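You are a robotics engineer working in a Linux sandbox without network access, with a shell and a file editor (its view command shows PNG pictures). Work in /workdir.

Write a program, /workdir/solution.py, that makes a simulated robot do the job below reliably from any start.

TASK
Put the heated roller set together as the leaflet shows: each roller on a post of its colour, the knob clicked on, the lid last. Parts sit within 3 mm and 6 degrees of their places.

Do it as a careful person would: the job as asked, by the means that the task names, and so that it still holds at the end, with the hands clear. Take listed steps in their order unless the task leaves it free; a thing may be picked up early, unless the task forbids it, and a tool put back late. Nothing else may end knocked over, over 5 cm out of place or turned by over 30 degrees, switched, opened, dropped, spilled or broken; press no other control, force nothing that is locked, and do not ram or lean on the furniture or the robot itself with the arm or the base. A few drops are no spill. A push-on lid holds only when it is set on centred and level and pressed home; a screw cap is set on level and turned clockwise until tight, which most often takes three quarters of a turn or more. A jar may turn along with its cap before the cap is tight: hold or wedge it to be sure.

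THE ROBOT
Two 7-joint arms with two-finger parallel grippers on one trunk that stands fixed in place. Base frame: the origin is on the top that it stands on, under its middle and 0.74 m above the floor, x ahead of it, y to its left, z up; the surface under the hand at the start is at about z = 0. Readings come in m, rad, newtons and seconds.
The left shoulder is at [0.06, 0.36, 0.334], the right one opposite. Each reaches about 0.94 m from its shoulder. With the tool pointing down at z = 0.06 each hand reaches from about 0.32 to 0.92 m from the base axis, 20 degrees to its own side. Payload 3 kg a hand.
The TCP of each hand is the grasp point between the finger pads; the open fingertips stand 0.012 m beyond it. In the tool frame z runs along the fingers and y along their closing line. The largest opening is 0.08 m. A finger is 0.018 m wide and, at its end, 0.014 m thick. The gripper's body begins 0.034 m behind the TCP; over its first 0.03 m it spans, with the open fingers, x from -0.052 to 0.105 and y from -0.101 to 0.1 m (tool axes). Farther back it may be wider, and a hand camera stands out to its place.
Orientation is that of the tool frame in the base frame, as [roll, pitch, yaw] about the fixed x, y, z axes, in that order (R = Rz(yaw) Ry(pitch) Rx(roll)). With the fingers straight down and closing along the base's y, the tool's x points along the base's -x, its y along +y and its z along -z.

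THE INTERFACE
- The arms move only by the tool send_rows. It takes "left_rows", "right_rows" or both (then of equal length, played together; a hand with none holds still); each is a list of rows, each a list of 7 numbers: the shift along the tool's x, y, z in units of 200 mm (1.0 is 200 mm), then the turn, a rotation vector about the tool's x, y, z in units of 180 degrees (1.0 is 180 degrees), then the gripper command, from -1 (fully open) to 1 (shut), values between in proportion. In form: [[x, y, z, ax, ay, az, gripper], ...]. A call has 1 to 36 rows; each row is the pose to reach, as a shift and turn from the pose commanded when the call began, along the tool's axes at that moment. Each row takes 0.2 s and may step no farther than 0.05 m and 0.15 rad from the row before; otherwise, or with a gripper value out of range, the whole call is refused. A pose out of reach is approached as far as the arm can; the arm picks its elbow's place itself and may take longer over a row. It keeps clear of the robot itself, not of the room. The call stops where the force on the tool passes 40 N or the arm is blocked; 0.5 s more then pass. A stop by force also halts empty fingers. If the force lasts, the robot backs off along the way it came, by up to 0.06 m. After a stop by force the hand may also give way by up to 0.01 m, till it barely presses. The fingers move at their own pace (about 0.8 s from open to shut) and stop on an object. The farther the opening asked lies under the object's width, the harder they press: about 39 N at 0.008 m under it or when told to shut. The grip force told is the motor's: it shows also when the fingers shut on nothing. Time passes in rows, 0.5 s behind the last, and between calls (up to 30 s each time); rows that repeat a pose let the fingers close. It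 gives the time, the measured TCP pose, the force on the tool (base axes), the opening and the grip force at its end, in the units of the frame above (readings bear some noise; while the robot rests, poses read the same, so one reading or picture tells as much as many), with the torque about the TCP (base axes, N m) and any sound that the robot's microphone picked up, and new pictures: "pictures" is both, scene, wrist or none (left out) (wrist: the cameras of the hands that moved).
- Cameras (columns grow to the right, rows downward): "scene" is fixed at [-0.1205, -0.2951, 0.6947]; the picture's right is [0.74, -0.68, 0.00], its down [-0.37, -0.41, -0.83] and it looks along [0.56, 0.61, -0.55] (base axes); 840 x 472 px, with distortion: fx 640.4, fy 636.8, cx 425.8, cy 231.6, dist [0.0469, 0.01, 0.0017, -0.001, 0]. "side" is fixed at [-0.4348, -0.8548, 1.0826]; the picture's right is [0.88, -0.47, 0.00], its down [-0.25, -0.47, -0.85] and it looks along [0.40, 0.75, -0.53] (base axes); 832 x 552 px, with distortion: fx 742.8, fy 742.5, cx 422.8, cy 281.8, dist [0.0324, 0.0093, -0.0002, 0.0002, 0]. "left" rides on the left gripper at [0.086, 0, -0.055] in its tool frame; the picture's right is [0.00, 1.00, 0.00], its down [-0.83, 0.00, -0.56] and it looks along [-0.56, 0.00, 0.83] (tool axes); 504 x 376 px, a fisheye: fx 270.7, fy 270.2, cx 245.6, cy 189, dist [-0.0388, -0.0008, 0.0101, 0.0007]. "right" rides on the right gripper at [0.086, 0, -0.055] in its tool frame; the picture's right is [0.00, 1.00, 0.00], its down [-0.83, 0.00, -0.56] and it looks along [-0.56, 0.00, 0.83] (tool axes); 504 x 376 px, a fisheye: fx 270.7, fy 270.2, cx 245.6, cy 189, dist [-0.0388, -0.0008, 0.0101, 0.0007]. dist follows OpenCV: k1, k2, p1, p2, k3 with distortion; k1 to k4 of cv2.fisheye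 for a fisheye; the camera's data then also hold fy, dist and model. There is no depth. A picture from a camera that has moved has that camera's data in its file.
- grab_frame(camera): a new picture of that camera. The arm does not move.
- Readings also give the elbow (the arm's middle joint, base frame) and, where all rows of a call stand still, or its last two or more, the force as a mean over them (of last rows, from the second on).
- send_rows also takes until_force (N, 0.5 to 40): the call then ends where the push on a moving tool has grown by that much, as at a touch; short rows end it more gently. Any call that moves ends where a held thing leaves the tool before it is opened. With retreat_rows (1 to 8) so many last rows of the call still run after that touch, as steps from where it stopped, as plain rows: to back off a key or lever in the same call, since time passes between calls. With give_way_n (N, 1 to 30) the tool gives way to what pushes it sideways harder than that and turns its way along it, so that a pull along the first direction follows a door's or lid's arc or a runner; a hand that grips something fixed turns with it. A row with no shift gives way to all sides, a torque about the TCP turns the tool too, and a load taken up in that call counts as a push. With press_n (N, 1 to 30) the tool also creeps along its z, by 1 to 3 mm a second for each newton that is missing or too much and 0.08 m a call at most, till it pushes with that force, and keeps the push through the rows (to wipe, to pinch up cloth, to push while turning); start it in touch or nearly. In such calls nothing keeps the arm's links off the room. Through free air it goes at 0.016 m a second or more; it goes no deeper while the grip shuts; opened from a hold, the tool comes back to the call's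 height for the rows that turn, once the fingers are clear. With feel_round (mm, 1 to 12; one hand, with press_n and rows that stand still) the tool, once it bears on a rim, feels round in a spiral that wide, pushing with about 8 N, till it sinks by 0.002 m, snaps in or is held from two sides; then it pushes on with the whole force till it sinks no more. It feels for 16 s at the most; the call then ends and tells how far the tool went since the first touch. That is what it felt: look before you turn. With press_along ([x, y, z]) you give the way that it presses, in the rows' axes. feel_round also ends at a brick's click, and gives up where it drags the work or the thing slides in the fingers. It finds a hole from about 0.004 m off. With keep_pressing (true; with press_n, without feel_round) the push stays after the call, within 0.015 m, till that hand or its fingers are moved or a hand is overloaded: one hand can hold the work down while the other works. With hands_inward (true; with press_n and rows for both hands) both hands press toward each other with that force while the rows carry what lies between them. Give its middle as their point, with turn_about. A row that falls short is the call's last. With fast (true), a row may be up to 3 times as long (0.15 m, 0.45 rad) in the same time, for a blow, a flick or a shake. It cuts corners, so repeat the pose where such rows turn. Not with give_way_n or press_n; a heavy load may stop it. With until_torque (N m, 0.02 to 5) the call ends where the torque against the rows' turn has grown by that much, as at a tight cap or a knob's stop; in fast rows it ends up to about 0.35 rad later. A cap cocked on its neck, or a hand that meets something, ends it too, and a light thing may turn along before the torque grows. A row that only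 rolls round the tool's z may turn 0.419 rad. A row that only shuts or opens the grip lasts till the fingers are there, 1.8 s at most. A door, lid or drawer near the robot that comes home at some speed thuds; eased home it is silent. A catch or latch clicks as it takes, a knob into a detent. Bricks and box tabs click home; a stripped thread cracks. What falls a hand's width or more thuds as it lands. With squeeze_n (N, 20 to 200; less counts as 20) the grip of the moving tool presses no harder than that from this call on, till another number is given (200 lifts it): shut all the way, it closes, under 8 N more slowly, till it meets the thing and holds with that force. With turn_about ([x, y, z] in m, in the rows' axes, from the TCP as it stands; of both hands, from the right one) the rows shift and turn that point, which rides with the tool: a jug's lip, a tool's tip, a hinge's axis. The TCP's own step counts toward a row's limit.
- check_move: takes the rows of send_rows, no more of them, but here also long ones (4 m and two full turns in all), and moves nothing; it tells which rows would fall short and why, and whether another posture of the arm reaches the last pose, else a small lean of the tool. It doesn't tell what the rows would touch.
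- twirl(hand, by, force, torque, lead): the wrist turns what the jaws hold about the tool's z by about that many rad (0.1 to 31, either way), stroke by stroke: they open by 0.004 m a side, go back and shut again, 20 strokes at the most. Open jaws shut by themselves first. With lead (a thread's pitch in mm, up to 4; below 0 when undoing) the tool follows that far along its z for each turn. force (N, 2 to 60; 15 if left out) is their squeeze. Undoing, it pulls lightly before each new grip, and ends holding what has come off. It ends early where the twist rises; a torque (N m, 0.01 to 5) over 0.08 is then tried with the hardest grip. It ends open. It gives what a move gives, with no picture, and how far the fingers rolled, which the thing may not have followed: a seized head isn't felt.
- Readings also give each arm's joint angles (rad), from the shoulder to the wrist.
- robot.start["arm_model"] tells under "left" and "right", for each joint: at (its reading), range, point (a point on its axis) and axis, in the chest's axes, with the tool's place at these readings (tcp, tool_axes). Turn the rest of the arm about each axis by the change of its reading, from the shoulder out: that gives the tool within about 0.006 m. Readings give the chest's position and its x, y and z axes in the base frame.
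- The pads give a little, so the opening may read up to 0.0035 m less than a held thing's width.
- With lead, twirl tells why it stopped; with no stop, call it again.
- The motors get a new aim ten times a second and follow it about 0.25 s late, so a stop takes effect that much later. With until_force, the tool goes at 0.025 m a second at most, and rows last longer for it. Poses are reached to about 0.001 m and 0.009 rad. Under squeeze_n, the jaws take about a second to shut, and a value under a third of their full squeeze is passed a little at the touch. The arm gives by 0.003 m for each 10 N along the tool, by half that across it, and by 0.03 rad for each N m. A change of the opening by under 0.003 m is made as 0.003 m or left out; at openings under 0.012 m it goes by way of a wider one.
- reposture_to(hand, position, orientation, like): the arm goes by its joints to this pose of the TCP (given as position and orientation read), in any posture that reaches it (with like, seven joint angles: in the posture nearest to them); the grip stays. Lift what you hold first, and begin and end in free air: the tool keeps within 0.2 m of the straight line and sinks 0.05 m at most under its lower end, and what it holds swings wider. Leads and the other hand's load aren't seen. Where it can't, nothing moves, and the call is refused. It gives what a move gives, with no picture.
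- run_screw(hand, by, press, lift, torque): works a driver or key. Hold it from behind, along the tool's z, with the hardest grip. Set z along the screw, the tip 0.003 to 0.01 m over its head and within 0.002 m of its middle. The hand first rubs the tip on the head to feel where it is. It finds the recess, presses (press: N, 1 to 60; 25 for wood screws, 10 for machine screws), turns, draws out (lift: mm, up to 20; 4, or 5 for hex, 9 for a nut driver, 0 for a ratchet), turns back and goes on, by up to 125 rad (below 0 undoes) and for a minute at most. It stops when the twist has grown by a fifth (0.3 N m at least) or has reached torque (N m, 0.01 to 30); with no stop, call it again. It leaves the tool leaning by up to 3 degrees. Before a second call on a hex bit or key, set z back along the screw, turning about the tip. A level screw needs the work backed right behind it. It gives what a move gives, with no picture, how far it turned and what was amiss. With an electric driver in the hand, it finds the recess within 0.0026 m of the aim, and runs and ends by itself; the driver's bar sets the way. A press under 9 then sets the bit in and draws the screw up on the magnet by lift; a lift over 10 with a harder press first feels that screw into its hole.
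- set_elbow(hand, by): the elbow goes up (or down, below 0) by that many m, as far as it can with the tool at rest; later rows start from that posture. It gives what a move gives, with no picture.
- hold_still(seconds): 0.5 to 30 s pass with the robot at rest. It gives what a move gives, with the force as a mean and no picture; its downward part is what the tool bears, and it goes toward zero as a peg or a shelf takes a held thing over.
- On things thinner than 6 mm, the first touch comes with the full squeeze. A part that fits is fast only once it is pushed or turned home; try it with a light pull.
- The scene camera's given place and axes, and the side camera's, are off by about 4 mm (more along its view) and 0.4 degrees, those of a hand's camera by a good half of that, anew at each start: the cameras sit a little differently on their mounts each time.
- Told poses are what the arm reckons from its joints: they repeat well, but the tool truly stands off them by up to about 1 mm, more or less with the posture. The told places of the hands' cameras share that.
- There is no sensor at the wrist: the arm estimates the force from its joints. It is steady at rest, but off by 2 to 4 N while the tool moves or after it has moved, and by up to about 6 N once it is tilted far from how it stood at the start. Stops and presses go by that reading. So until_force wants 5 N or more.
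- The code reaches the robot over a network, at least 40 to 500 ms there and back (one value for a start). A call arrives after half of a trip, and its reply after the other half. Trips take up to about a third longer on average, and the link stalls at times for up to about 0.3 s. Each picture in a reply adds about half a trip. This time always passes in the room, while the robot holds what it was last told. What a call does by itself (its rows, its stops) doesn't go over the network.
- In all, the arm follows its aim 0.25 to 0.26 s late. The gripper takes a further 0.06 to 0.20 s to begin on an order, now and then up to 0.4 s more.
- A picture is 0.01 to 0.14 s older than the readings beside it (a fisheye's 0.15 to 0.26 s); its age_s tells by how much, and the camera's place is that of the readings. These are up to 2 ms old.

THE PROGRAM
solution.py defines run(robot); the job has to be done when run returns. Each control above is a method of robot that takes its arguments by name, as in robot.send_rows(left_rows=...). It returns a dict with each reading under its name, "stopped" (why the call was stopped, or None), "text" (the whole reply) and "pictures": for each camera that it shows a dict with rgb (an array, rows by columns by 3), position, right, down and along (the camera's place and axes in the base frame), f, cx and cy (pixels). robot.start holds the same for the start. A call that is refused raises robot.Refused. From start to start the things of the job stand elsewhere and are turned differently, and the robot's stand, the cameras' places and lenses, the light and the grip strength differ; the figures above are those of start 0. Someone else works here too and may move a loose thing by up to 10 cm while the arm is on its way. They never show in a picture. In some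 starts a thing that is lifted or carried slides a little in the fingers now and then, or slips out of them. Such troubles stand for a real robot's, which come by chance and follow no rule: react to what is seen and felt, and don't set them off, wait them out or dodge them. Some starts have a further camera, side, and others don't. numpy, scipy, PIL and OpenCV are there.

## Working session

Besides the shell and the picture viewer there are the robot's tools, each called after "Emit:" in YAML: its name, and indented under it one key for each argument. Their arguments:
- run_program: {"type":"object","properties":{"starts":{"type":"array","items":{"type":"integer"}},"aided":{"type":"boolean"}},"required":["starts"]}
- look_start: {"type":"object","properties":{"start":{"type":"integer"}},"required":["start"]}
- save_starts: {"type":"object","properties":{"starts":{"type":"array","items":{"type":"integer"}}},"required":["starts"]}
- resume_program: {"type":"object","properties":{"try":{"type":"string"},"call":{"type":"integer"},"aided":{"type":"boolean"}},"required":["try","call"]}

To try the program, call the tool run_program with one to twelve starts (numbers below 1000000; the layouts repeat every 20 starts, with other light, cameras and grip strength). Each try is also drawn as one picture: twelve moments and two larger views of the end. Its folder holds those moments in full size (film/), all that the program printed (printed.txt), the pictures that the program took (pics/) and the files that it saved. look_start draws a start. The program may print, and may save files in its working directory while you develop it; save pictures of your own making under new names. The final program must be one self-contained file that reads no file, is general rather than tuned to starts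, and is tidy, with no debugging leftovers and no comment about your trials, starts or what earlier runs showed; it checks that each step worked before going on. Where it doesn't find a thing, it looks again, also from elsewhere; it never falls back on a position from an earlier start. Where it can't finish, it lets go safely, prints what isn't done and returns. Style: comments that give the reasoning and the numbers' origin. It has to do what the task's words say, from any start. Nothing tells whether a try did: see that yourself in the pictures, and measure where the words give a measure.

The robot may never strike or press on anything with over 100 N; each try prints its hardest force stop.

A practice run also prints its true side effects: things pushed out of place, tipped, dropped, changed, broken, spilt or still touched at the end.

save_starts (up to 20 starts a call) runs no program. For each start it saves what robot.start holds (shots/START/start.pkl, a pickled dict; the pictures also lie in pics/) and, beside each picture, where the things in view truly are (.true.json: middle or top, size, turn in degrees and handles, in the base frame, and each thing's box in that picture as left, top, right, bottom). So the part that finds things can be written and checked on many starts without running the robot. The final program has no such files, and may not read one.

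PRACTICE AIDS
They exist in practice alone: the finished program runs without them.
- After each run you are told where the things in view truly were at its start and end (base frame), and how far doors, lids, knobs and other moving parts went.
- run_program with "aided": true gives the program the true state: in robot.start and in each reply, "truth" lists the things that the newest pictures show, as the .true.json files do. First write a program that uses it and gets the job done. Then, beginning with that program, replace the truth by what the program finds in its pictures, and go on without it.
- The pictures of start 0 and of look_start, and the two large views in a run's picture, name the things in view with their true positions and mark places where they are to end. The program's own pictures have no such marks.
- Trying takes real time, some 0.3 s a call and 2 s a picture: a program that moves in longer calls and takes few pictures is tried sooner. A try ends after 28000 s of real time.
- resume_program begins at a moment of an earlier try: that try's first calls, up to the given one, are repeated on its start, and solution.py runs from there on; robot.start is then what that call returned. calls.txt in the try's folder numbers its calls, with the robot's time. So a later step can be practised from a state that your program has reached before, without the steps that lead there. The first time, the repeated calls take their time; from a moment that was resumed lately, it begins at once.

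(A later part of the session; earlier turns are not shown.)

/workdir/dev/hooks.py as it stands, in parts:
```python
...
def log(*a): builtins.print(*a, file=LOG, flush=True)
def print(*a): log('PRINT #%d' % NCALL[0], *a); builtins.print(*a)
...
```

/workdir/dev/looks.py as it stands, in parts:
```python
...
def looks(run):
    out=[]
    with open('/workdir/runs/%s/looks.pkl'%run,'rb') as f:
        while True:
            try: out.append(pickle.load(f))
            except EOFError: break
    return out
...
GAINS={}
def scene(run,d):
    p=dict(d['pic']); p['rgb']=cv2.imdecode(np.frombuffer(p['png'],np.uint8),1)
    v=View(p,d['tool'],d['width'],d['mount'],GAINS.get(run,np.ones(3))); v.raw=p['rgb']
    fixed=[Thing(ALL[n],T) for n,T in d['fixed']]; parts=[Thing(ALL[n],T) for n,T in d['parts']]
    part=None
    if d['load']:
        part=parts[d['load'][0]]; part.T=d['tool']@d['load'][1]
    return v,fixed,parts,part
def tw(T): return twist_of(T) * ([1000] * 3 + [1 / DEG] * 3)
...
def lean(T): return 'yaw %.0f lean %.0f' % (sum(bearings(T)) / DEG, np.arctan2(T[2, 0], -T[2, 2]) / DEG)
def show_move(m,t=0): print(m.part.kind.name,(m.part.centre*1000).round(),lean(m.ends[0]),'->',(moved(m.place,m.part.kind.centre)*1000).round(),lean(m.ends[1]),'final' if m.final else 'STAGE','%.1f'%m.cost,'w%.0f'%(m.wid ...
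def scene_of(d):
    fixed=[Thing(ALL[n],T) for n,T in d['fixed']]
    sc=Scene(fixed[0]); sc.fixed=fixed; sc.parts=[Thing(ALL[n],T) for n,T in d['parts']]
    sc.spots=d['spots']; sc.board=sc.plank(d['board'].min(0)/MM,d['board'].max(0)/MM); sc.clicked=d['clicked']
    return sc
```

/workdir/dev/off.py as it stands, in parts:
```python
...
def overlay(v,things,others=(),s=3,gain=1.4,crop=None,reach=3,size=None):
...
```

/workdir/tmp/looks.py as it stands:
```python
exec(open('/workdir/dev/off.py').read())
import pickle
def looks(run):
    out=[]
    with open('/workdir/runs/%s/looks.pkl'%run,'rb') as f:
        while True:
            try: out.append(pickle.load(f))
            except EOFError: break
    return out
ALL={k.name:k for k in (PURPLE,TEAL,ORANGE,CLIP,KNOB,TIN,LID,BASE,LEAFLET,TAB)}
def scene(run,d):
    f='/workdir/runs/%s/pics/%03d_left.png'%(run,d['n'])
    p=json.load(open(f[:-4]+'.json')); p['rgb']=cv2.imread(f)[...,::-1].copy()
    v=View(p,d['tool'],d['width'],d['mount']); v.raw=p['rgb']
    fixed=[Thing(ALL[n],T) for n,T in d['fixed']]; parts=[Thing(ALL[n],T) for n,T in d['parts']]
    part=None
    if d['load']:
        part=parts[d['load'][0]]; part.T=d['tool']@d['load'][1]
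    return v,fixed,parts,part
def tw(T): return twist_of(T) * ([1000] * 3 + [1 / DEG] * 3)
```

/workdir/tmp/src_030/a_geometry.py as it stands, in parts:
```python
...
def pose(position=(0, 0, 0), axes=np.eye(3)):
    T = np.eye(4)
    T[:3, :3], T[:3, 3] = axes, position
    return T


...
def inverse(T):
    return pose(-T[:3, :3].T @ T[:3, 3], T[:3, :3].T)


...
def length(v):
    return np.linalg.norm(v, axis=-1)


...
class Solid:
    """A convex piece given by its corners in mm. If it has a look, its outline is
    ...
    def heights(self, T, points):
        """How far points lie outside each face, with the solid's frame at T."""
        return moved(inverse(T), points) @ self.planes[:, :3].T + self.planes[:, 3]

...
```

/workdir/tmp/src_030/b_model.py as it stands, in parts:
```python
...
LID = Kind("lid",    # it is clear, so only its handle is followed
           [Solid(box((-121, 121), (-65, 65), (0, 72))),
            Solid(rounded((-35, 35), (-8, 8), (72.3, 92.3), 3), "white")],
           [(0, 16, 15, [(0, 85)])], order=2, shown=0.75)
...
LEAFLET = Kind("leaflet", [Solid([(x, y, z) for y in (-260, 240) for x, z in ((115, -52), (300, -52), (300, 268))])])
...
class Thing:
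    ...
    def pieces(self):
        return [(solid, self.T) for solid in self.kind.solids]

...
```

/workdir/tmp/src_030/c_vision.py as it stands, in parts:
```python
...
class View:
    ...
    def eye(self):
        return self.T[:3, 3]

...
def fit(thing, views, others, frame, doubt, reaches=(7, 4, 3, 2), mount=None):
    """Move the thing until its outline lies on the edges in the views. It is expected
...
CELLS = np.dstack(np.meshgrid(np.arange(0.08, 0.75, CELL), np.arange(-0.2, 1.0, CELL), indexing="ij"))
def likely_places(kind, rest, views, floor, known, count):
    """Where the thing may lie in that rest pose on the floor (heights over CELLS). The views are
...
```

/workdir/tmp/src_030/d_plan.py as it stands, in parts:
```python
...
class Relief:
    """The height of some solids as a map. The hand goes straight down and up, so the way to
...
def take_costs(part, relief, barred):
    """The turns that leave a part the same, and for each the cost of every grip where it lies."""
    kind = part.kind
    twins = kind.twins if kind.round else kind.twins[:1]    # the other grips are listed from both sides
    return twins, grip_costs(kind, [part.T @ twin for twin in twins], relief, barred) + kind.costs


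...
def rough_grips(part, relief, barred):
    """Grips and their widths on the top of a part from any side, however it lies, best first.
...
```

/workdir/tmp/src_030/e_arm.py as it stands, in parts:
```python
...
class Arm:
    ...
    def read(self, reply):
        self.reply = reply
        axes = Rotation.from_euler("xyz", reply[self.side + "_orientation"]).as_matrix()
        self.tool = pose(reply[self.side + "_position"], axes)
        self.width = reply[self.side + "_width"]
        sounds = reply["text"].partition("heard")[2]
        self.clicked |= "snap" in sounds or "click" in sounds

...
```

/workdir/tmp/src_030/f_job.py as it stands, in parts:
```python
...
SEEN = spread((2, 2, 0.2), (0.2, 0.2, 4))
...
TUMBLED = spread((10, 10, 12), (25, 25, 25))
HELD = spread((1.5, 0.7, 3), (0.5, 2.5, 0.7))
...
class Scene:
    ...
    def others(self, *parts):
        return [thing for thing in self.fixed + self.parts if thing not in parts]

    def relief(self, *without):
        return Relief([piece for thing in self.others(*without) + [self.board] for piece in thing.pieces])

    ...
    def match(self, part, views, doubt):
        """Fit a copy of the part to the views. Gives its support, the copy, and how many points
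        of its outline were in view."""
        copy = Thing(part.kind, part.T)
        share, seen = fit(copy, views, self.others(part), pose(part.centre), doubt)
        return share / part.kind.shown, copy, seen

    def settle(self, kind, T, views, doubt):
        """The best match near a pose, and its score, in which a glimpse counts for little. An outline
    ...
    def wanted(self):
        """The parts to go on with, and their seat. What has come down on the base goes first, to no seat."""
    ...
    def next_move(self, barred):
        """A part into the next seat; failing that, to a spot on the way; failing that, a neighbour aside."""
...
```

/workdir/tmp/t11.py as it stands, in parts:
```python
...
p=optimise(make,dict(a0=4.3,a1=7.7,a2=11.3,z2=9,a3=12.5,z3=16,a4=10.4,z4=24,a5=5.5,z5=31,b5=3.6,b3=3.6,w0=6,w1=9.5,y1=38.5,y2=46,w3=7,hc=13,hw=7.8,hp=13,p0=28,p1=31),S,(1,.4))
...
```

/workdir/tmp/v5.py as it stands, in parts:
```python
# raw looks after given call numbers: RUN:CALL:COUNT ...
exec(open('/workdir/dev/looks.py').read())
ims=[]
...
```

View /workdir/tmp/a.png

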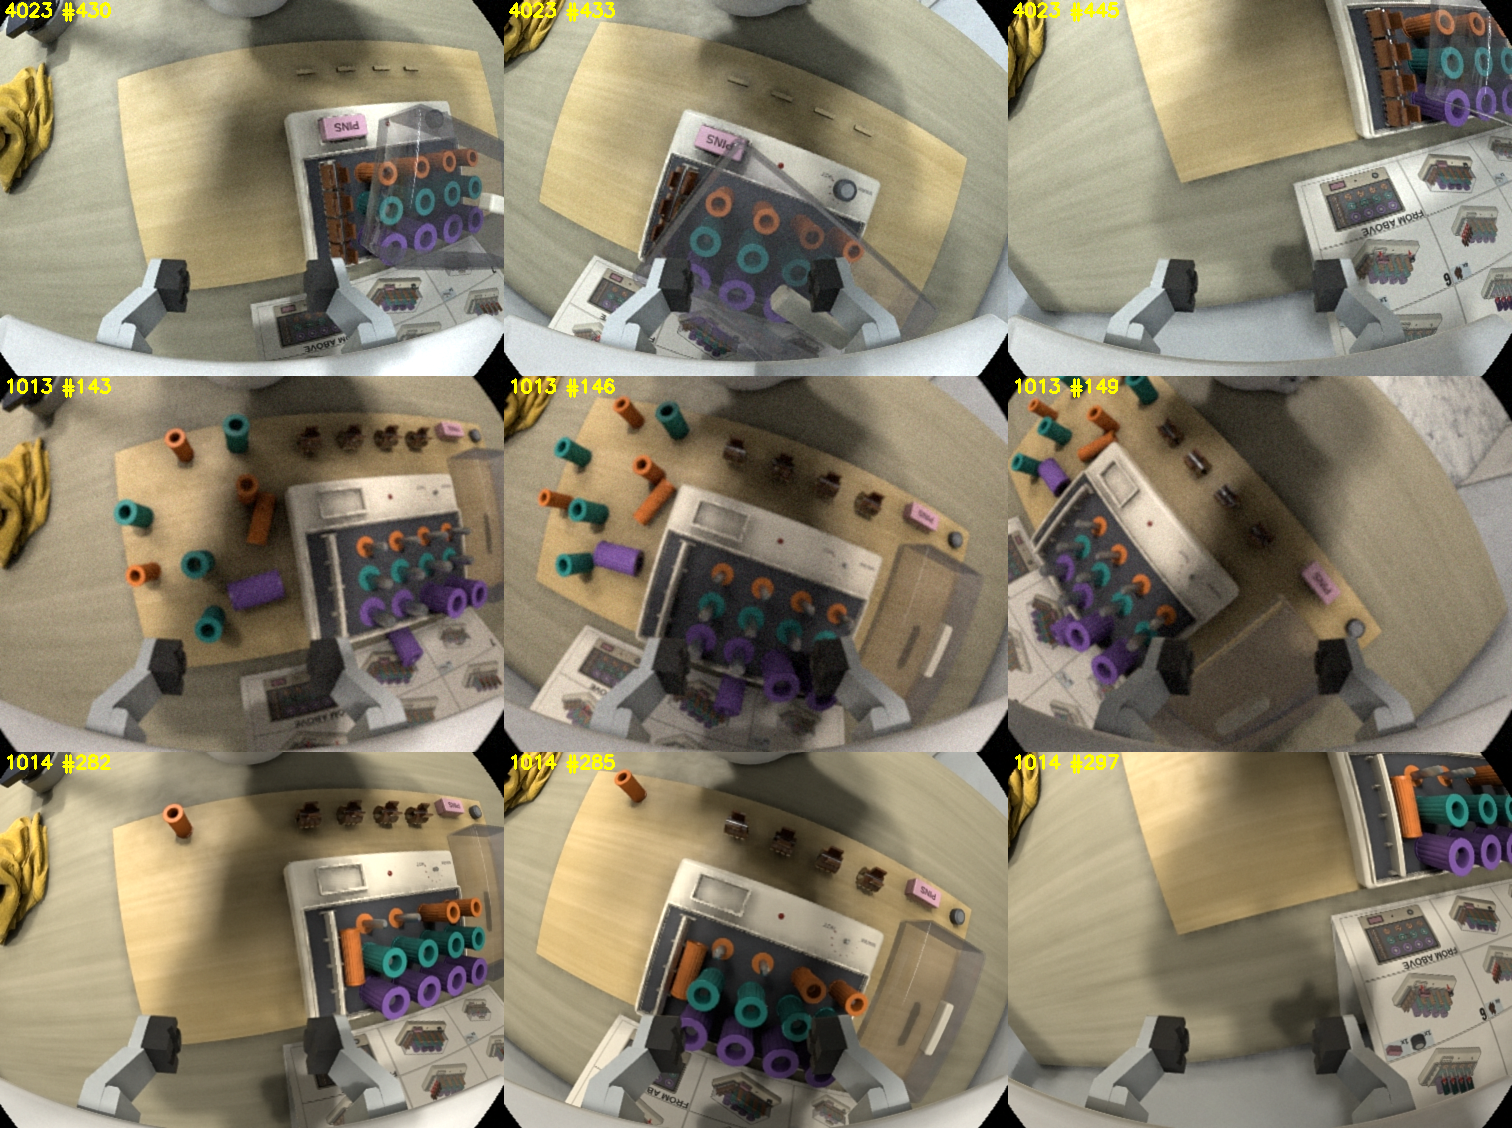

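```bash
cd /workdir && cat > tmp/slips.py <<'E'
import glob,re,numpy as np
n=0;tot=0
for f in sorted(glob.glob('runs/0[12]*/log.txt')+glob.glob('runs/03*/log.txt')):
    L=open(f).read().split('\n'); mv=None; lastpos=None; drop=False; tot+=1
    for i,l in enumerate(L):
        if l.startswith('MOVE #'): mv=l; drop=False
        if l.startswith('DROP'): drop=True
        m=re.match(r'  #\d+ t(\d+) n(\d+) \[(.*?)\]',l)
        if m: lastpos=np.array(m[3].split(),float)
        if 'slipped out' in l and l.startswith('PRINT') and not drop and mv:
            s=L[i-1]; p=np.array(re.findall(r'\[(.*?)\]',mv)[0].split(),float)
            q=np.array(re.findall(r'\[(.*?)\]',s)[0].replace(',',' ').split(),float)*(1000 if s.startswith('STOPPED') else 1)
            print(f.split('/')[1],mv.split()[2],'from',p[:2],'stop',q.round(),'dist %.0f'%np.linalg.norm(q[:2]-p[:2]),s[:8], 'thud' in s); n+=1
print(n,tot)
E
python3 tmp/slips.py; grep -E "^(DROP|PARTS|MOVE|PRINT|STOPPED)|part lid|fit lid" runs/031_start4022/log.txt | awk '/^DROP/{f=1} f' | cut -c1-150
```

```text
022_start36 teal from [441. 251.] stop [441. 252. 136.] dist 1 STOPPED  False
DROP #412 lid at [385.  727.1 159.9] yaw -0 lean -0 
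PRINT #413 Setback: the part slipped out of the fingers
PARTS False 12.7s 4
PARTS False 13.8s 8
PARTS True 9.0s 13
    part lid [384.2 727.4  58.7] tilt 0 yaw 180 1.04 239 loose
MOVE #460 lid [384. 727.  59.] yaw -0 lean 0 -> [424. 495.  99.] yaw 90 lean -0 final cost 0.8 w16 tcp [ 0.  0. 89.] 0.8s
    fit lid 1.07 107 at [383.9 727.2  12.6] by [-0.3 -0.2  0.  -0.  -0.  -0.5]
STOPPED #468 stopped in row 6 (left hand): the held thing left the tool; the commanded pose is now the measured one [0.3841, 0.7282, 0.2171] 0.0 
PRINT #468 Setback: the part slipped out of the fingers
PARTS False 13.0s 8
PARTS True 8.8s 13
    part lid [384.1 732.2  58.8] tilt 0 yaw -180 1.01 230 loose
MOVE #515 lid [384. 732.  59.] yaw 0 lean 15 -> [424. 495.  99.] yaw 90 lean 15 final cost 2.2 w16 tcp [-1.  0. 89.] 0.8s
    fit lid 1.28 108 at [384.5 732.5  12.6] by [ 0.4  0.3 -0.   0.   0.  -0.1]
STOPPED #523 stopped in row 4 (left hand): the held thing left the tool; the commanded pose is now the measured one [0.3855, 0.7332, 0.1767] 0.0 
PRINT #523 Setback: the part slipped out of the fingers
PARTS True 8.4s 13
    part lid [385.  731.8  58.7] tilt 0 yaw -178 1.08 228 loose
MOVE #570 lid [385. 732.  59.] yaw 2 lean -15 -> [424. 495.  99.] yaw 90 lean -15 final cost 2.3 w16 tcp [ 1. -0. 89.] 0.9s
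    fit lid 0.92 104 at [384.7 732.4  12.6] by [-0.2  0.5  0.   0.  -0.  -0.5]
    fit lid 0.41 84 at [423.2 492.5 124.6] by [ 2.7  0.3  0.3 -0.  -0.   0.1]
    fit lid 0.33 105 at [423.  494.7  52.7] by [-0.6 -0.5  0.  -0.  -0.   1.3]
PRINT #587 Setback: the lid didn't stay as it was put
PARTS True 3.4s 13
    part lid [424.3 498.5  99.2] tilt 0 yaw -90 1.11 409 loose
MOVE #633 lid [424. 498.  99.] yaw 90 lean -0 -> [424. 495.  99.] yaw 90 lean -0 final cost 1.4 w16 tcp [ 0.  0. 89.] 0.9s
    fit lid 0.93 106 at [423.2 500.   53.2] by [-1.2  1.5  0.1 -0.  -0.   1. ]
    fit lid 1.18 70 at [424.  493.4 127.5] by [ 1.4  0.2 -2.5 -0.   0.   0.2]
    fit lid 1.17 106 at [423.6 494.9  52.6] by [-0.  -0.2 -0.  -0.  -0.  -0.1]
PRINT #654 The set is together.Traceback (most recent call last):
  File "/workdir/tmp/slips.py", line 12, in <module>
    q=np.array(re.findall(r'\[(.*?)\]',s)[0].replace(',',' ').split(),float)*(1000 if s.startswith('STOPPED') else 1)
               ~~~~~~~~~~~~~~~~~~~~~~~~~~^^^
IndexError: list index out of range
```

```bash
cd /workdir && sed -i "s/s=L\[i-1\]; /s=[x for x in L[i-4:i] if x.startswith(('STOPPED','  #'))][-1]; /" tmp/slips.py && python3 tmp/slips.py; awk '/^MOVE #570/{f=1} /^PRINT #587/{f=0} f' runs/031_start4022/log.txt | cut -c1-170; cat > tmp/v6.py <<'E'
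exec(open('/workdir/dev/looks.py').read())
ims=[]
for a in sys.argv[1:]:
    run,call,n=a.split(':'); D=[d for d in looks(run) if d['n']>int(call)]
    for k in n.split(','):
        d=D[int(k)]; v,fixed,parts,held=scene(run,d); im=overlay(v,[p for p in parts if p.kind is LID],s=1.5,gain=1.6); cv2.putText(im,'%s #%d'%(run[-4:],d['n']),(4,16),0,.6,(0,255,255),2); ims.append(im)
while len(ims)%2: ims.append(0*ims[0])
cv2.imwrite('tmp/a.png',np.vstack([np.hstack(ims[i:i+2]) for i in range(0,len(ims),2)]))
E
python3 tmp/v6.py 031_start4022:570:1,2 031_start4022:633:1,2
```

```text
022_start36 teal from [441. 251.] stop [441. 252. 136.] dist 1 STOPPED  False
022_start36 tin from [448.  78.] stop [397. 352. 142.] dist 278 STOPPED  True
022_start36 tin from [474. 297.] stop [395. 231.  88.] dist 103 STOPPED  False
022_start39 teal from [226. 320.] stop [230. 317. 137.] dist 5 STOPPED  False
022_start39 tin from [448.  78.] stop [456. 142. 142.] dist 65 STOPPED  True
022_start42 teal from [297. 182.] stop [297. 181. 145.] dist 1 STOPPED  False
022_start42 teal from [297. 182.] stop [296. 182. 141.] dist 1 STOPPED  False
022_start43 clip from [240. 410.] stop [239. 417. 155.] dist 7 STOPPED  False
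027_start2007 clip from [343.  -2.] stop [420. 164.  84.] dist 183 STOPPED  False
027_start3010 orange from [369. 181.] stop [368. 181. 160.] dist 1 STOPPED  False
027_start4012 purple from [441. 181.] stop [467. 239. 186.] dist 64 STOPPED  True
030_start47 purple from [471. 188.] stop [511. 334. 174.] dist 151 STOPPED  True
030_start47 teal from [225. 321.] stop [279. 330. 191.] dist 54 STOPPED  True
030_start49 clip from [398. 237.] stop [398. 238. 165.] dist 1 STOPPED  True
030_start52 clip from [240. 410.] stop [249. 410.  54.] dist 9   #311 t False
030_start52 clip from [398. 237.] stop [400. 300. 160.] dist 63 STOPPED  True
030_start57 clip from [241. 470.] stop [403. 237.  72.] dist 283   #288 t False
031_start1014 orange from [370. 182.] stop [370. 183. 188.] dist 1 STOPPED  True
031_start2017 purple from [442. 182.] stop [441. 182. 187.] dist 1 STOPPED  False
031_start3019 clip from [242. 530.] stop [404. 273. 175.] dist 303 STOPPED  True
031_start4022 lid from [384. 727.] stop [384. 728. 217.] dist 1 STOPPED  False
031_start4022 lid from [384. 732.] stop [386. 733. 177.] dist 2 STOPPED  False
031_start4024 teal from [441. 251.] stop [441. 251. 141.] dist 0 STOPPED  False
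23 85
MOVE #570 lid [385. 732.  59.] yaw 2 lean -15 -> [424. 495.  99.] yaw 90 lean -15 final cost 2.3 w16 tcp [ 1. -0. 89.] 0.9s
  #572 t1256 n10 [384.4 731.8 132.7] err [0.4 0.  0.2] w50.3 F [-1.5  1.9  1.2] q [-0.6  2.5  0.8  0.4 -1.5]   
  #573 t1258 n1 [384.3 731.8 136.8] err [0.3 0.  0.3] w26.4 F [-2.   1.9  1.7] q [-0.6  2.5  0.8  0.4 -1.5]   
  #574 t1259 n1 [384.3 731.8 136.8] err [0. 0. 0.] w26.4 F [-2.2  2.1  1.9] q [-0.6  2.5  0.8  0.4 -1.5] {'pictures': 'wrist'}  
    fit lid 0.92 104 at [384.7 732.4  12.6] by [-0.2  0.5  0.   0.  -0.  -0.5]
  #575 t1260 n1 [383.4 732.3 136.9] err [-0.3 -0.   0.1] w26.4 F [-2.   1.6  1.2] q [-0.6  2.5  0.8  0.4 -1.5]   
  #576 t1263 n12 [383.4 732.5 101.4] err [-0.3  0.2 -0.1] w26.4 F [-1.9  3.7  2. ] q [-0.5  2.4  1.   0.4 -1.6] {'until_force': 8}  
  #577 t1264 n1 [383.5 732.3 101.4] err [ 0.1 -0.2  0. ] w15.8 F [-1.5  1.9  2.6] q [-0.5  2.4  1.   0.4 -1.6]   
  #578 t1266 n6 [383.3 733.3 217.8] err [-0.2  1.  -0.2] w15.8 F [-3.8  1.8 -1.5] q [-0.7  2.5  0.3  0.5 -1.1]   
  #579 t1272 n22 [423.7 493.7 219.2] err [ 0.2 -0.2  1.2] w15.8 F [-0.6  1.3 -2.6] q [ 0.2  2.8 -0.3  0.6  1.5]   
  #580 t1273 n1 [423.6 494.1 214.4] err [0.1 0.2 0.6] w15.8 F [ 0.   2.3 -0.6] q [ 0.2  2.8 -0.3  0.6  1.5]   
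  #581 t1274 n1 [423.4 494.2 214.4] err [-0.2  0.1  0. ] w15.8 F [-0.1  2.3 -0.7] q [ 0.2  2.8 -0.3  0.6  1.5] {'pictures': 'wrist'}  
    fit lid 0.41 84 at [423.2 492.5 124.6] by [ 2.7  0.3  0.3 -0.  -0.   0.1]
    fit base 0.00 0 at [399.8 495.2  52.6] by [-0.  0.  0.  0.  0.  0.]
  #582 t1275 n1 [424.3 495.7 213.5] err [ 0.5 -0.8 -0.9] w15.8 F [-1.8  0.5 -1. ] q [ 0.2  2.8 -0.3  0.6  1.5]   
  #583 t1283 n36 [423.3 496.7 146.5] err [-0.5  0.3  3.2] w15.8 F [-1.1 -0.1  4. ] q [ 0.3  2.8 -0.6  0.4  1.8] {'until_force': 6}  
  #584 t1284 n5 [423.6 496.8 145. ] err [-0.2  0.3  7.5] w15.8 F [-1.  -0.4 -1.4] q [ 0.3  2.8 -0.6  0.4  1.8] {'until_force': 6} STOP 
  #585 t1285 n1 [423.5 496.9 145.1] err [-0.1  0.1  0.1] w21.8 F [-2.2  0.7 -0.7] q [ 0.3  2.8 -0.5  0.4  1.7]   
  #586 t1287 n5 [422.9 496.4 184.8] err [-0.6 -0.5 -0.3] w21.8 F [-2.3  0.7 -0.8] q [ 0.2  2.8 -0.4  0.5  1.6]   
  #587 t1288 n1 [422.9 496.5 184.6] err [ 0.   0.1 -0.2] w21.8 F [-2.   0.6 -0.7] q [ 0.2  2.8 -0.4  0.5  1.6] {'pictures': 'wrist'}  
    fit lid 0.33 105 at [423.  494.7  52.7] by [-0.6 -0.5  0.  -0.  -0.   1.3]
```

View /workdir/tmp/a.png

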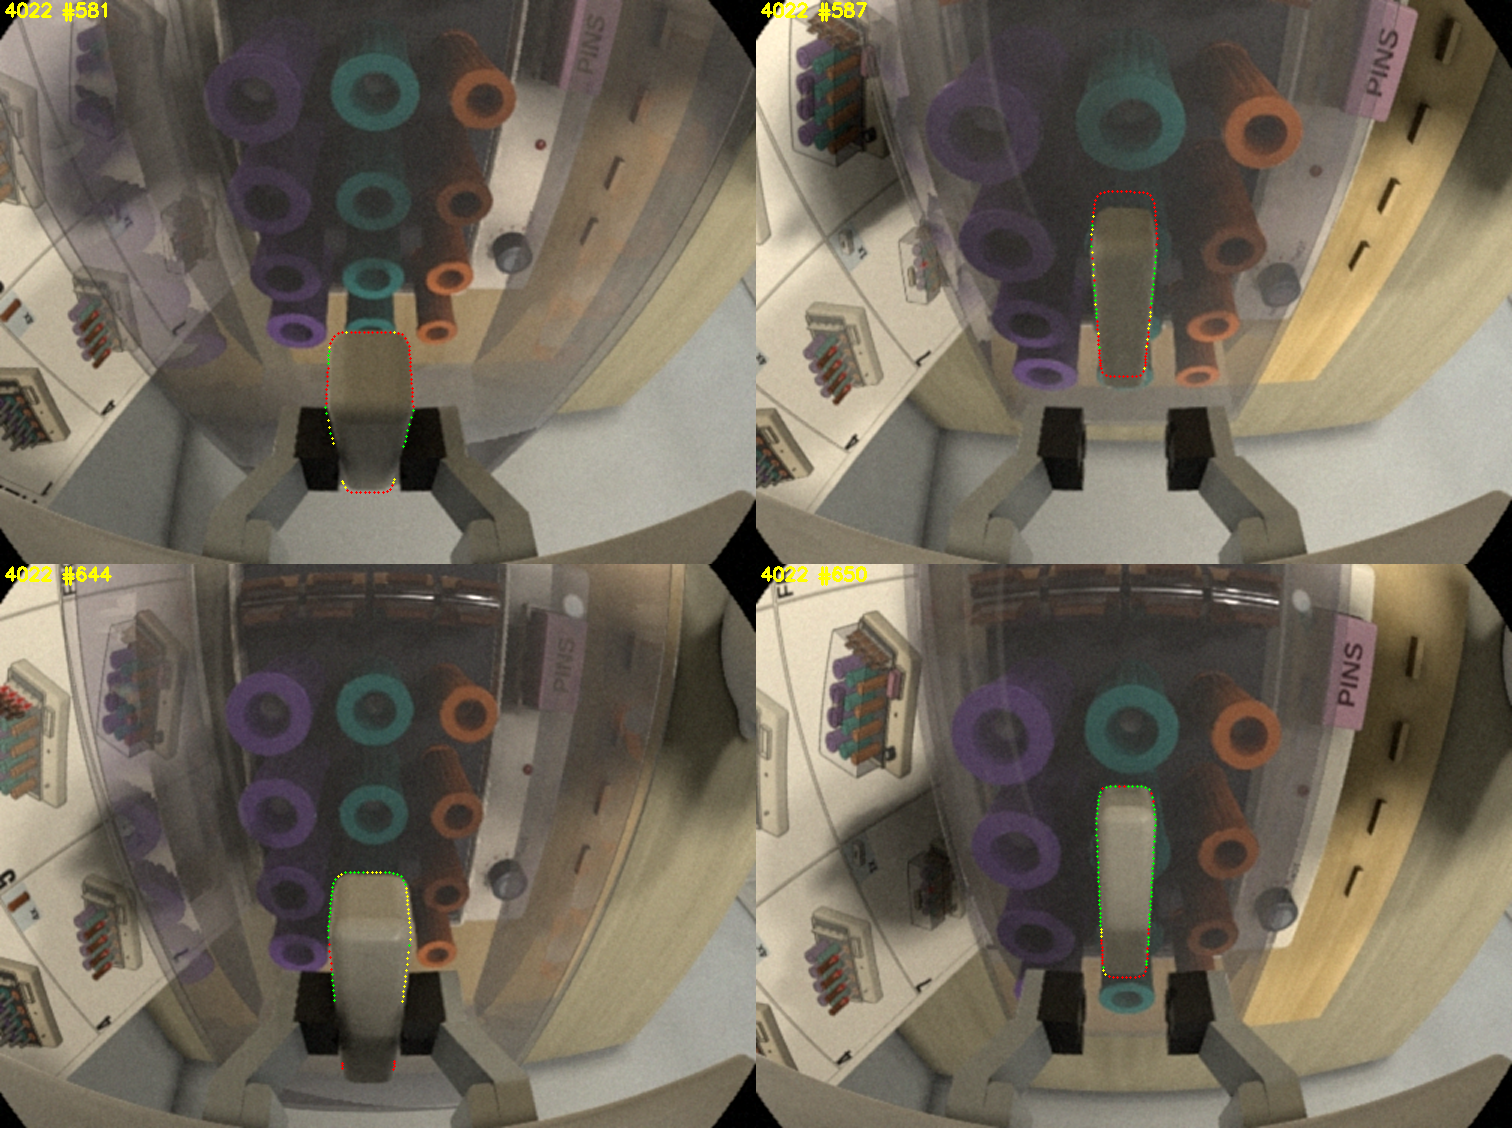

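```bash
cd /workdir && cat > tmp/stops.py <<'E'
import glob,re,numpy as np,collections
np.set_printoptions(precision=2,suppress=True,linewidth=200)
H=collections.defaultdict(list); F=collections.defaultdict(list); P=collections.defaultdict(list)
for f in sorted(glob.glob('runs/022*/log.txt')+glob.glob('runs/027*/log.txt')+glob.glob('runs/03*/log.txt')):
    T=open(f).read().split('\nMOVE #')[1:]
    for t in T:
        h=t.split('\n')[0]; k=h.split()[1]
        if 'final' not in h: continue
        t=t.split('\nPRINT')[0]
        st=re.findall(r"err \[(.*?)\].*until_force': (?:6|14)}  ?(STOP)?",t)
        fits=re.findall(r'fit %s(?: roller)? ([\d.]+) (\d+) at \[.*?\] by \[(.*)\]'%k,t)
        if not st or len(fits)<3: continue
        H[k].append(float(st[-1][0].split()[2])-5); F[k].append([float(x[0]) for x in (fits[0],fits[-2],fits[-1])]); P[k].append(np.array(fits[-1][2].split(),float))
        if k=='lid': print(f.split('/')[1][4:],'h %.1f'%H[k][-1],len(st),F[k][-1],np.array(fits[-2][2].split(),float)[[0,2]],P[k][-1][[0,1,5]])
for k in H:
    p=np.array(P[k]); print(k,len(H[k]),'height',np.percentile(H[k],[0,5,50,95,100]),'supports min',np.min(F[k],0),'after shift',np.percentile(np.linalg.norm(p[:,:3],axis=1),[50,95,100]),'yaw',np.percentile(abs(p[:,5]),[50,95,100]))
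E
python3 tmp/stops.py
```

```text
start37 h 0.4 2 [1.08, 0.96, 1.22] [ 0.1 -0.2] [-0.1 -0.1  0. ]
start38 h -0.1 2 [1.15, 1.13, 1.25] [ 0.2 -0.2] [ 0.3 -0.4  0. ]
start39 h 0.2 2 [1.1, 1.12, 1.27] [-0.2 -0.1] [ 0.5  0.1 -0.1]
start40 h -0.2 2 [1.09, 1.14, 1.2] [-0.2 -0.3] [ 0.7 -0.6  0.1]
start41 h 0.3 2 [1.05, 0.98, 1.19] [-0.2 -0.5] [ 0.3 -0.3  0.2]
start42 h -3.8 1 [1.09, 0.99, 1.0] [-0.   2.4] [0.6 0.3 0.1]
start44 h -0.5 2 [1.12, 1.14, 1.12] [-0.4 -0.2] [ 0.2 -0.5  0. ]
start45 h -0.3 2 [1.1, 0.92, 0.82] [-0.4 -0. ] [ 0.2 -0.1 -0. ]
start4012 h -0.1 2 [1.05, 0.97, 1.23] [-0.1 -0.3] [ 0.5 -0.3 -0.1]
start46 h 0.3 2 [1.14, 1.01, 1.26] [-0.2 -0.7] [ 0.1 -0.6  0.2]
start47 h -0.3 3 [1.19, 0.98, 1.26] [-0.6 -0.2] [-0.1 -0.5 -0.2]
start48 h -0.4 2 [1.13, 1.15, 1.22] [-0.2  0.2] [ 0.1 -0.3  0.1]
start49 h 0.3 2 [1.09, 1.11, 1.11] [-0.1 -0.6] [ 0.7 -0.4  0. ]
start50 h -0.2 2 [1.15, 1.06, 1.17] [-0.5  0.3] [-0.  -0.2 -0.2]
start51 h 0.1 2 [1.13, 1.08, 1.22] [-0.3  0.3] [0.4 0.1 0.1]
start52 h -1.5 1 [1.07, 0.96, 1.15] [-1.  4.] [0.  0.1 0.3]
start53 h -0.4 2 [1.01, 1.09, 1.08] [-0.2 -0.1] [ 0.6 -0.8  0.1]
start54 h 0.7 2 [1.06, 0.95, 1.16] [-0.2 -0.1] [0.  0.3 0.2]
start55 h 0.2 2 [1.1, 0.93, 1.22] [ 0.1 -0.4] [ 0.7  0.4 -0.1]
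start56 h -0.4 2 [1.07, 0.97, 1.21] [-0.5 -0.2] [ 0.  -0.2  0.2]
start57 h 0.9 2 [0.98, 1.0, 0.99] [-0.1 -0.7] [-0.1 -0.6  0.2]
start4022 h 2.5 2 [0.92, 0.41, 0.33] [2.7 0.3] [-0.6 -0.5  1.3]
start4022 h 2.6 2 [0.93, 1.18, 1.17] [ 1.4 -2.5] [-0.  -0.2 -0.1]
start4024 h 0.2 2 [1.14, 1.0, 1.2] [-0.4 -0.6] [ 0.3 -0.3  0.2]
purple 182 height [-1.5 -0.8 -0.3  0.2  2.6] supports min [0.84 0.78 0.67] after shift [0.61 1.22 2.51] yaw [0.4 1.  1.3]
teal 176 height [-1.  -0.7 -0.2  1.2  1.9] supports min [0.96 0.87 0.81] after shift [0.6  1.22 1.61] yaw [0.3 1.1 1.5]
orange 174 height [-4.3 -1.5 -0.9 -0.4 -0.1] supports min [0.75 0.71 0.96] after shift [0.57 1.12 1.53] yaw [0.2 0.7 1.2]
clip 157 height [-1.3 -1.   0.3  1.2  1.7] supports min [0.68 0.82 0.78] after shift [1.51 2.2  2.41] yaw [0.7 1.7 2.1]
knob 30 height [1.3  1.4  1.65 2.05 2.7 ] supports min [0.88 0.54 0.81] after shift [0.28 0.68 0.85] yaw [0.2 0.6 0.9]
tin 30 height [-0.4  -0.36  0.4   4.2   8.3 ] supports min [0.97 0.96 0.83] after shift [1.   1.75 1.81] yaw [1.05 1.76 2.  ]
lid 24 height [-3.8  -1.35  0.    2.26  2.6 ] supports min [0.92 0.41 0.33] after shift [0.5 0.9 1. ] yaw [0.1  0.28 1.3 ]
```

```bash
cd /workdir && cat > tmp/t_lid3.py <<'E'
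exec(open('/workdir/dev/looks.py').read())
def V(run,d): GAINS[run]=d.get('gains',np.ones(3)); return scene(run,d)
for run in sys.argv[1:]:
    D=looks(run); out=[]
    for g in (("brown",),("brown","white")):
        GLOSSY=g; o=[]
        for i,d in enumerate(D):
            if d['stage'] in('aim_at',) and d['load'] and d['parts'][d['load'][0]][0]=='lid':
                v,fixed,parts,p=V(run,d); T0=p.T
                s=fit(p,[v],fixed+[q for q in parts if q is not p],d['tool'],HELD*(1,1,1,.1,.1,1),(12,8,5,3,2))
                o.append('held %.2f %s'%(s[0],tw(inverse(d['tool'])@p.T@inverse(T0)@d['tool'])[[0,2]].round(1)))
                if i+1<len(D) and D[i+1]['stage']=='carry_out':
                    v,fixed,parts,_=V(run,D[i+1]); p=[q for q in parts if q.kind is LID][0]; T0=p.T
                    s=fit(p,[v],fixed+[q for q in parts if q is not p],pose(p.centre),SEEN)
                    o.append('after %.2f %s'%(s[0],((p.T-T0)[:2,3]*1000).round(1)))
        out.append(' '.join(o))
    print(run[4:],' || '.join(out))
E
python3 tmp/t_lid3.py $(cd runs; ls -d 030_*) 031_start4022 031_start4024; cat tmp/t_lid2.py
```

```text
start46 held 0.76 [-0.2 -0.7] after 0.94 [ 0.1 -0.6] || held 0.97 [-0.9  0.5] after 0.97 [ 0.1 -0.6]
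start47 held 0.73 [-0.6 -0.2] after 0.94 [-0.1 -0.6] || held 0.88 [-1.4  1.2] after 0.94 [-0.1 -0.5]
start48 held 0.86 [-0.2  0.2] after 0.92 [ 0.1 -0.3] || held 0.96 [-0.3  0.3] after 0.96 [ 0.1 -0.3]
start49 held 0.83 [-0.1 -0.6] after 0.83 [ 0.7 -0.4] || held 0.90 [-0.2 -0.5] after 0.88 [ 0.7 -0.3]
start50 held 0.80 [-0.5  0.3] after 0.88 [-0.  -0.3] || held 0.85 [-1.1  1.4] after 0.94 [ 0.  -0.2]
start51 held 0.81 [-0.3  0.3] after 0.92 [0.4 0.1] || held 0.86 [-0.3  0.4] after 0.97 [0.4 0.1]
start52 held 0.72 [-1.  4.] after 0.86 [0.1 0.1] || held 0.73 [-1.9  5.7] after 0.88 [0.1 0.2]
start53 held 0.82 [-0.2 -0.1] after 0.81 [ 0.6 -0.9] || held 0.80 [-0.2  0.1] after 0.92 [ 0.6 -0.7]
start54 held 0.71 [-0.2 -0.1] after 0.87 [0.  0.2] || held 0.86 [-1.3  1.7] after 0.92 [0.  0.2]
start55 held 0.70 [ 0.1 -0.4] after 0.92 [0.7 0.3] || held 0.90 [-0.7  0.8] after 0.97 [0.7 0.4]
start56 held 0.73 [-0.5 -0.2] after 0.91 [ 0.1 -0.2] || held 0.98 [-0.9  0.5] after 0.93 [ 0.1 -0.1]
start57 held 0.75 [-0.1 -0.7] after 0.74 [-0.1 -0.6] || held 0.93 [-1.3  1.2] after 0.94 [-0.1  0.1]
start4022 held 0.31 [2.7 0.3] after 0.25 [-0.6 -0.5] held 0.89 [ 1.4 -2.5] after 0.88 [-0.  -0.3] || held 0.66 [-0.9  1.5] after 0.60 [-0.3  5.3] held 0.89 [ 1.3 -2.4] after 0.90 [-0.  -0.2]
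start4024 held 0.75 [-0.4 -0.6] after 0.90 [ 0.3 -0.4] || held 0.88 [-1.2  0.7] after 0.89 [ 0.3 -0.3]
exec(open('/workdir/dev/looks.py').read())
for run in sys.argv[1:]:
    V,b=survey_views(run,11)
    sc=Scene(b); sc.parts=[p for p in truth_layout() if p.kind is not LID]
    floor = Relief([sc.board.pieces[0], sc.base.pieces[0]]).heights(CELLS)
    out=[]
    for T in likely_places(LID,np.eye(4),V,floor,sc.others(),8):
        s,p=sc.settle(LID,T,V,GUESSED); out.append(('*' if length(p.centre[:2]-(.385,.727))<.005 else '')+'%.2f'%s)
    print(run,GAINS[run],*out,flush=True)
```

```bash
cd /workdir && cat > tmp/t_lid4.py <<'E'
exec(open('/workdir/dev/looks.py').read())
run='031_start4023'
D=[d for d in looks(run) if d['n']>418][:13]; GAINS[run]=D[0]['gains']
V=[scene(run,d)[0] for d in D]; sc=scene_of(D[0]); print(len(sc.parts))
floor = Relief([sc.board.pieces[0], sc.base.pieces[0]]).heights(CELLS)
best=[]
for lift in (0,.03,.055):
    for T in likely_places(LID,np.eye(4),V,floor+lift,sc.others(),10):
        if length(T[:2,3]-(.43,.53))<.09:
            s,p=sc.settle(LID,T,V,TUMBLED); print(lift,tw(T)[[0,1,2,5]],'->','%.2f'%s,tw(p.T)); best.append((s,p))
s,p=max(best,key=first)
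ims=[overlay(v,[p],s=1,gain=1.5) for v in V[1:13]]
cv2.imwrite('tmp/a.png',cv2.resize(np.vstack([np.hstack(ims[i:i+4]) for i in range(0,12,4)]),None,fx=.8,fy=.8,interpolation=cv2.INTER_AREA))
E
python3 tmp/t_lid4.py
```

```text
18
0 [449.   607.    52.57  57.6 ] -> 0.41 [415.24 588.37  53.06   7.82  30.11  72.83]
0.03 [437.   574.    82.56  64.8 ] -> 0.52 [400.78 579.31  89.19  22.72  20.15  69.04]
```

View /workdir/tmp/a.png

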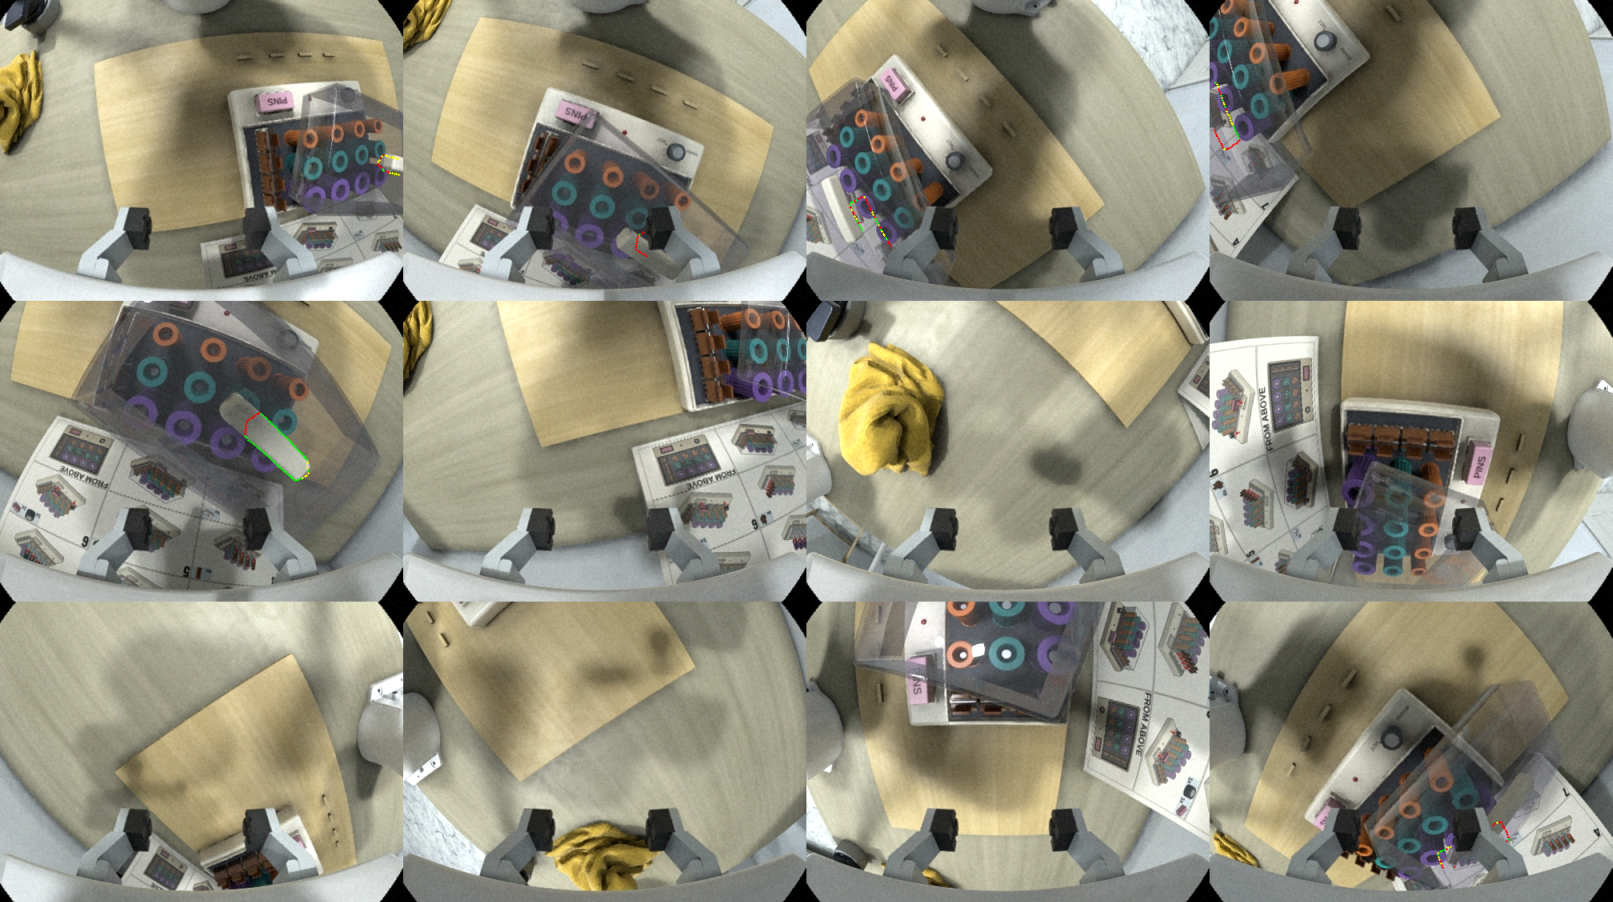

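```bash
cd /workdir && cat > tmp/t_d.py <<'E'
exec(open('/workdir/dev/looks.py').read())
for run,call in (('031_start1013',185),('031_start1014',320)):
    d=[d for d in looks(run) if d['n']>call][0]; sc=scene_of(d)
    parts,seat=sc.wanted()
    for p in parts:
        print(run,p.kind.name,p.centre*1000,'axis',p.T[:3,2])
        for x0 in (115,132):
            LEAFLET.solids=[Solid([(x,y,z) for y in (-260,240) for x,z in ((x0,-52),(x0+185,-52),(x0+185,268))])]
            rel=sc.relief(p); tw_,c=take_costs(p,rel,[]); g=rough_grips(p,rel,[])
            print('  leaflet',x0,'regular',np.isfinite(c).sum(),'rough',len(g),[(lean(p.T@a),round(w*1000)) for a,w in g[:3]])
            m=sc.next_move([]); 
            if m: show_move(m)
E
python3 tmp/t_d.py; grep -n "leaflet" -i dev/*.py tmp/*.py | head
```

```text
031_start1013 purple roller [531.02 505.31  36.18] axis [ 0.49 -0.01  0.87]
  leaflet 115 regular 0 rough 0 []
  leaflet 132 regular 0 rough 2 [('yaw 0 lean 5', 36), ('yaw -15 lean -0', 42)]
031_start1014 orange roller [417.31 420.77  65.54] axis [ 1.  0. -0.]
  leaflet 115 regular 0 rough 0 []
  leaflet 132 regular 0 rough 0 []
dev/looks.py:10:ALL={k.name:k for k in (PURPLE,TEAL,ORANGE,CLIP,KNOB,TIN,LID,BASE,LEAFLET,TAB)}
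dev/resume.py:2:ALL = {k.name: k for k in (PURPLE, TEAL, ORANGE, CLIP, KNOB, TIN, LID, BASE, LEAFLET, TAB)}
tmp/looks.py:10:ALL={k.name:k for k in (PURPLE,TEAL,ORANGE,CLIP,KNOB,TIN,LID,BASE,LEAFLET,TAB)}
tmp/sol_014.py:1:"""Put the heated roller set together: rollers, clips, knob, tin and lid, in the leaflet's order.
tmp/sol_014.py:254:# Things to keep clear of: the leaflet leaning back by 30 degrees behind the base (base's frame),
tmp/sol_014.py:256:LEAFLET = Kind("leaflet", [Solid([(x, y, z) for y in (-260, 240) for x, z in ((115, -52), (300, -52), (300, 268))])])
tmp/sol_014.py:259:# Where the parts go in the base's frame, in the leaflet's order. The far bays are filled first
tmp/sol_014.py:776:        self.fixed = []           # base, leaflet and tabs
tmp/sol_014.py:802:        """The empty seats in the leaflet's order, and the loose parts."""
tmp/sol_014.py:847:            raise Trouble("the base isn't as the leaflet shows it")
```

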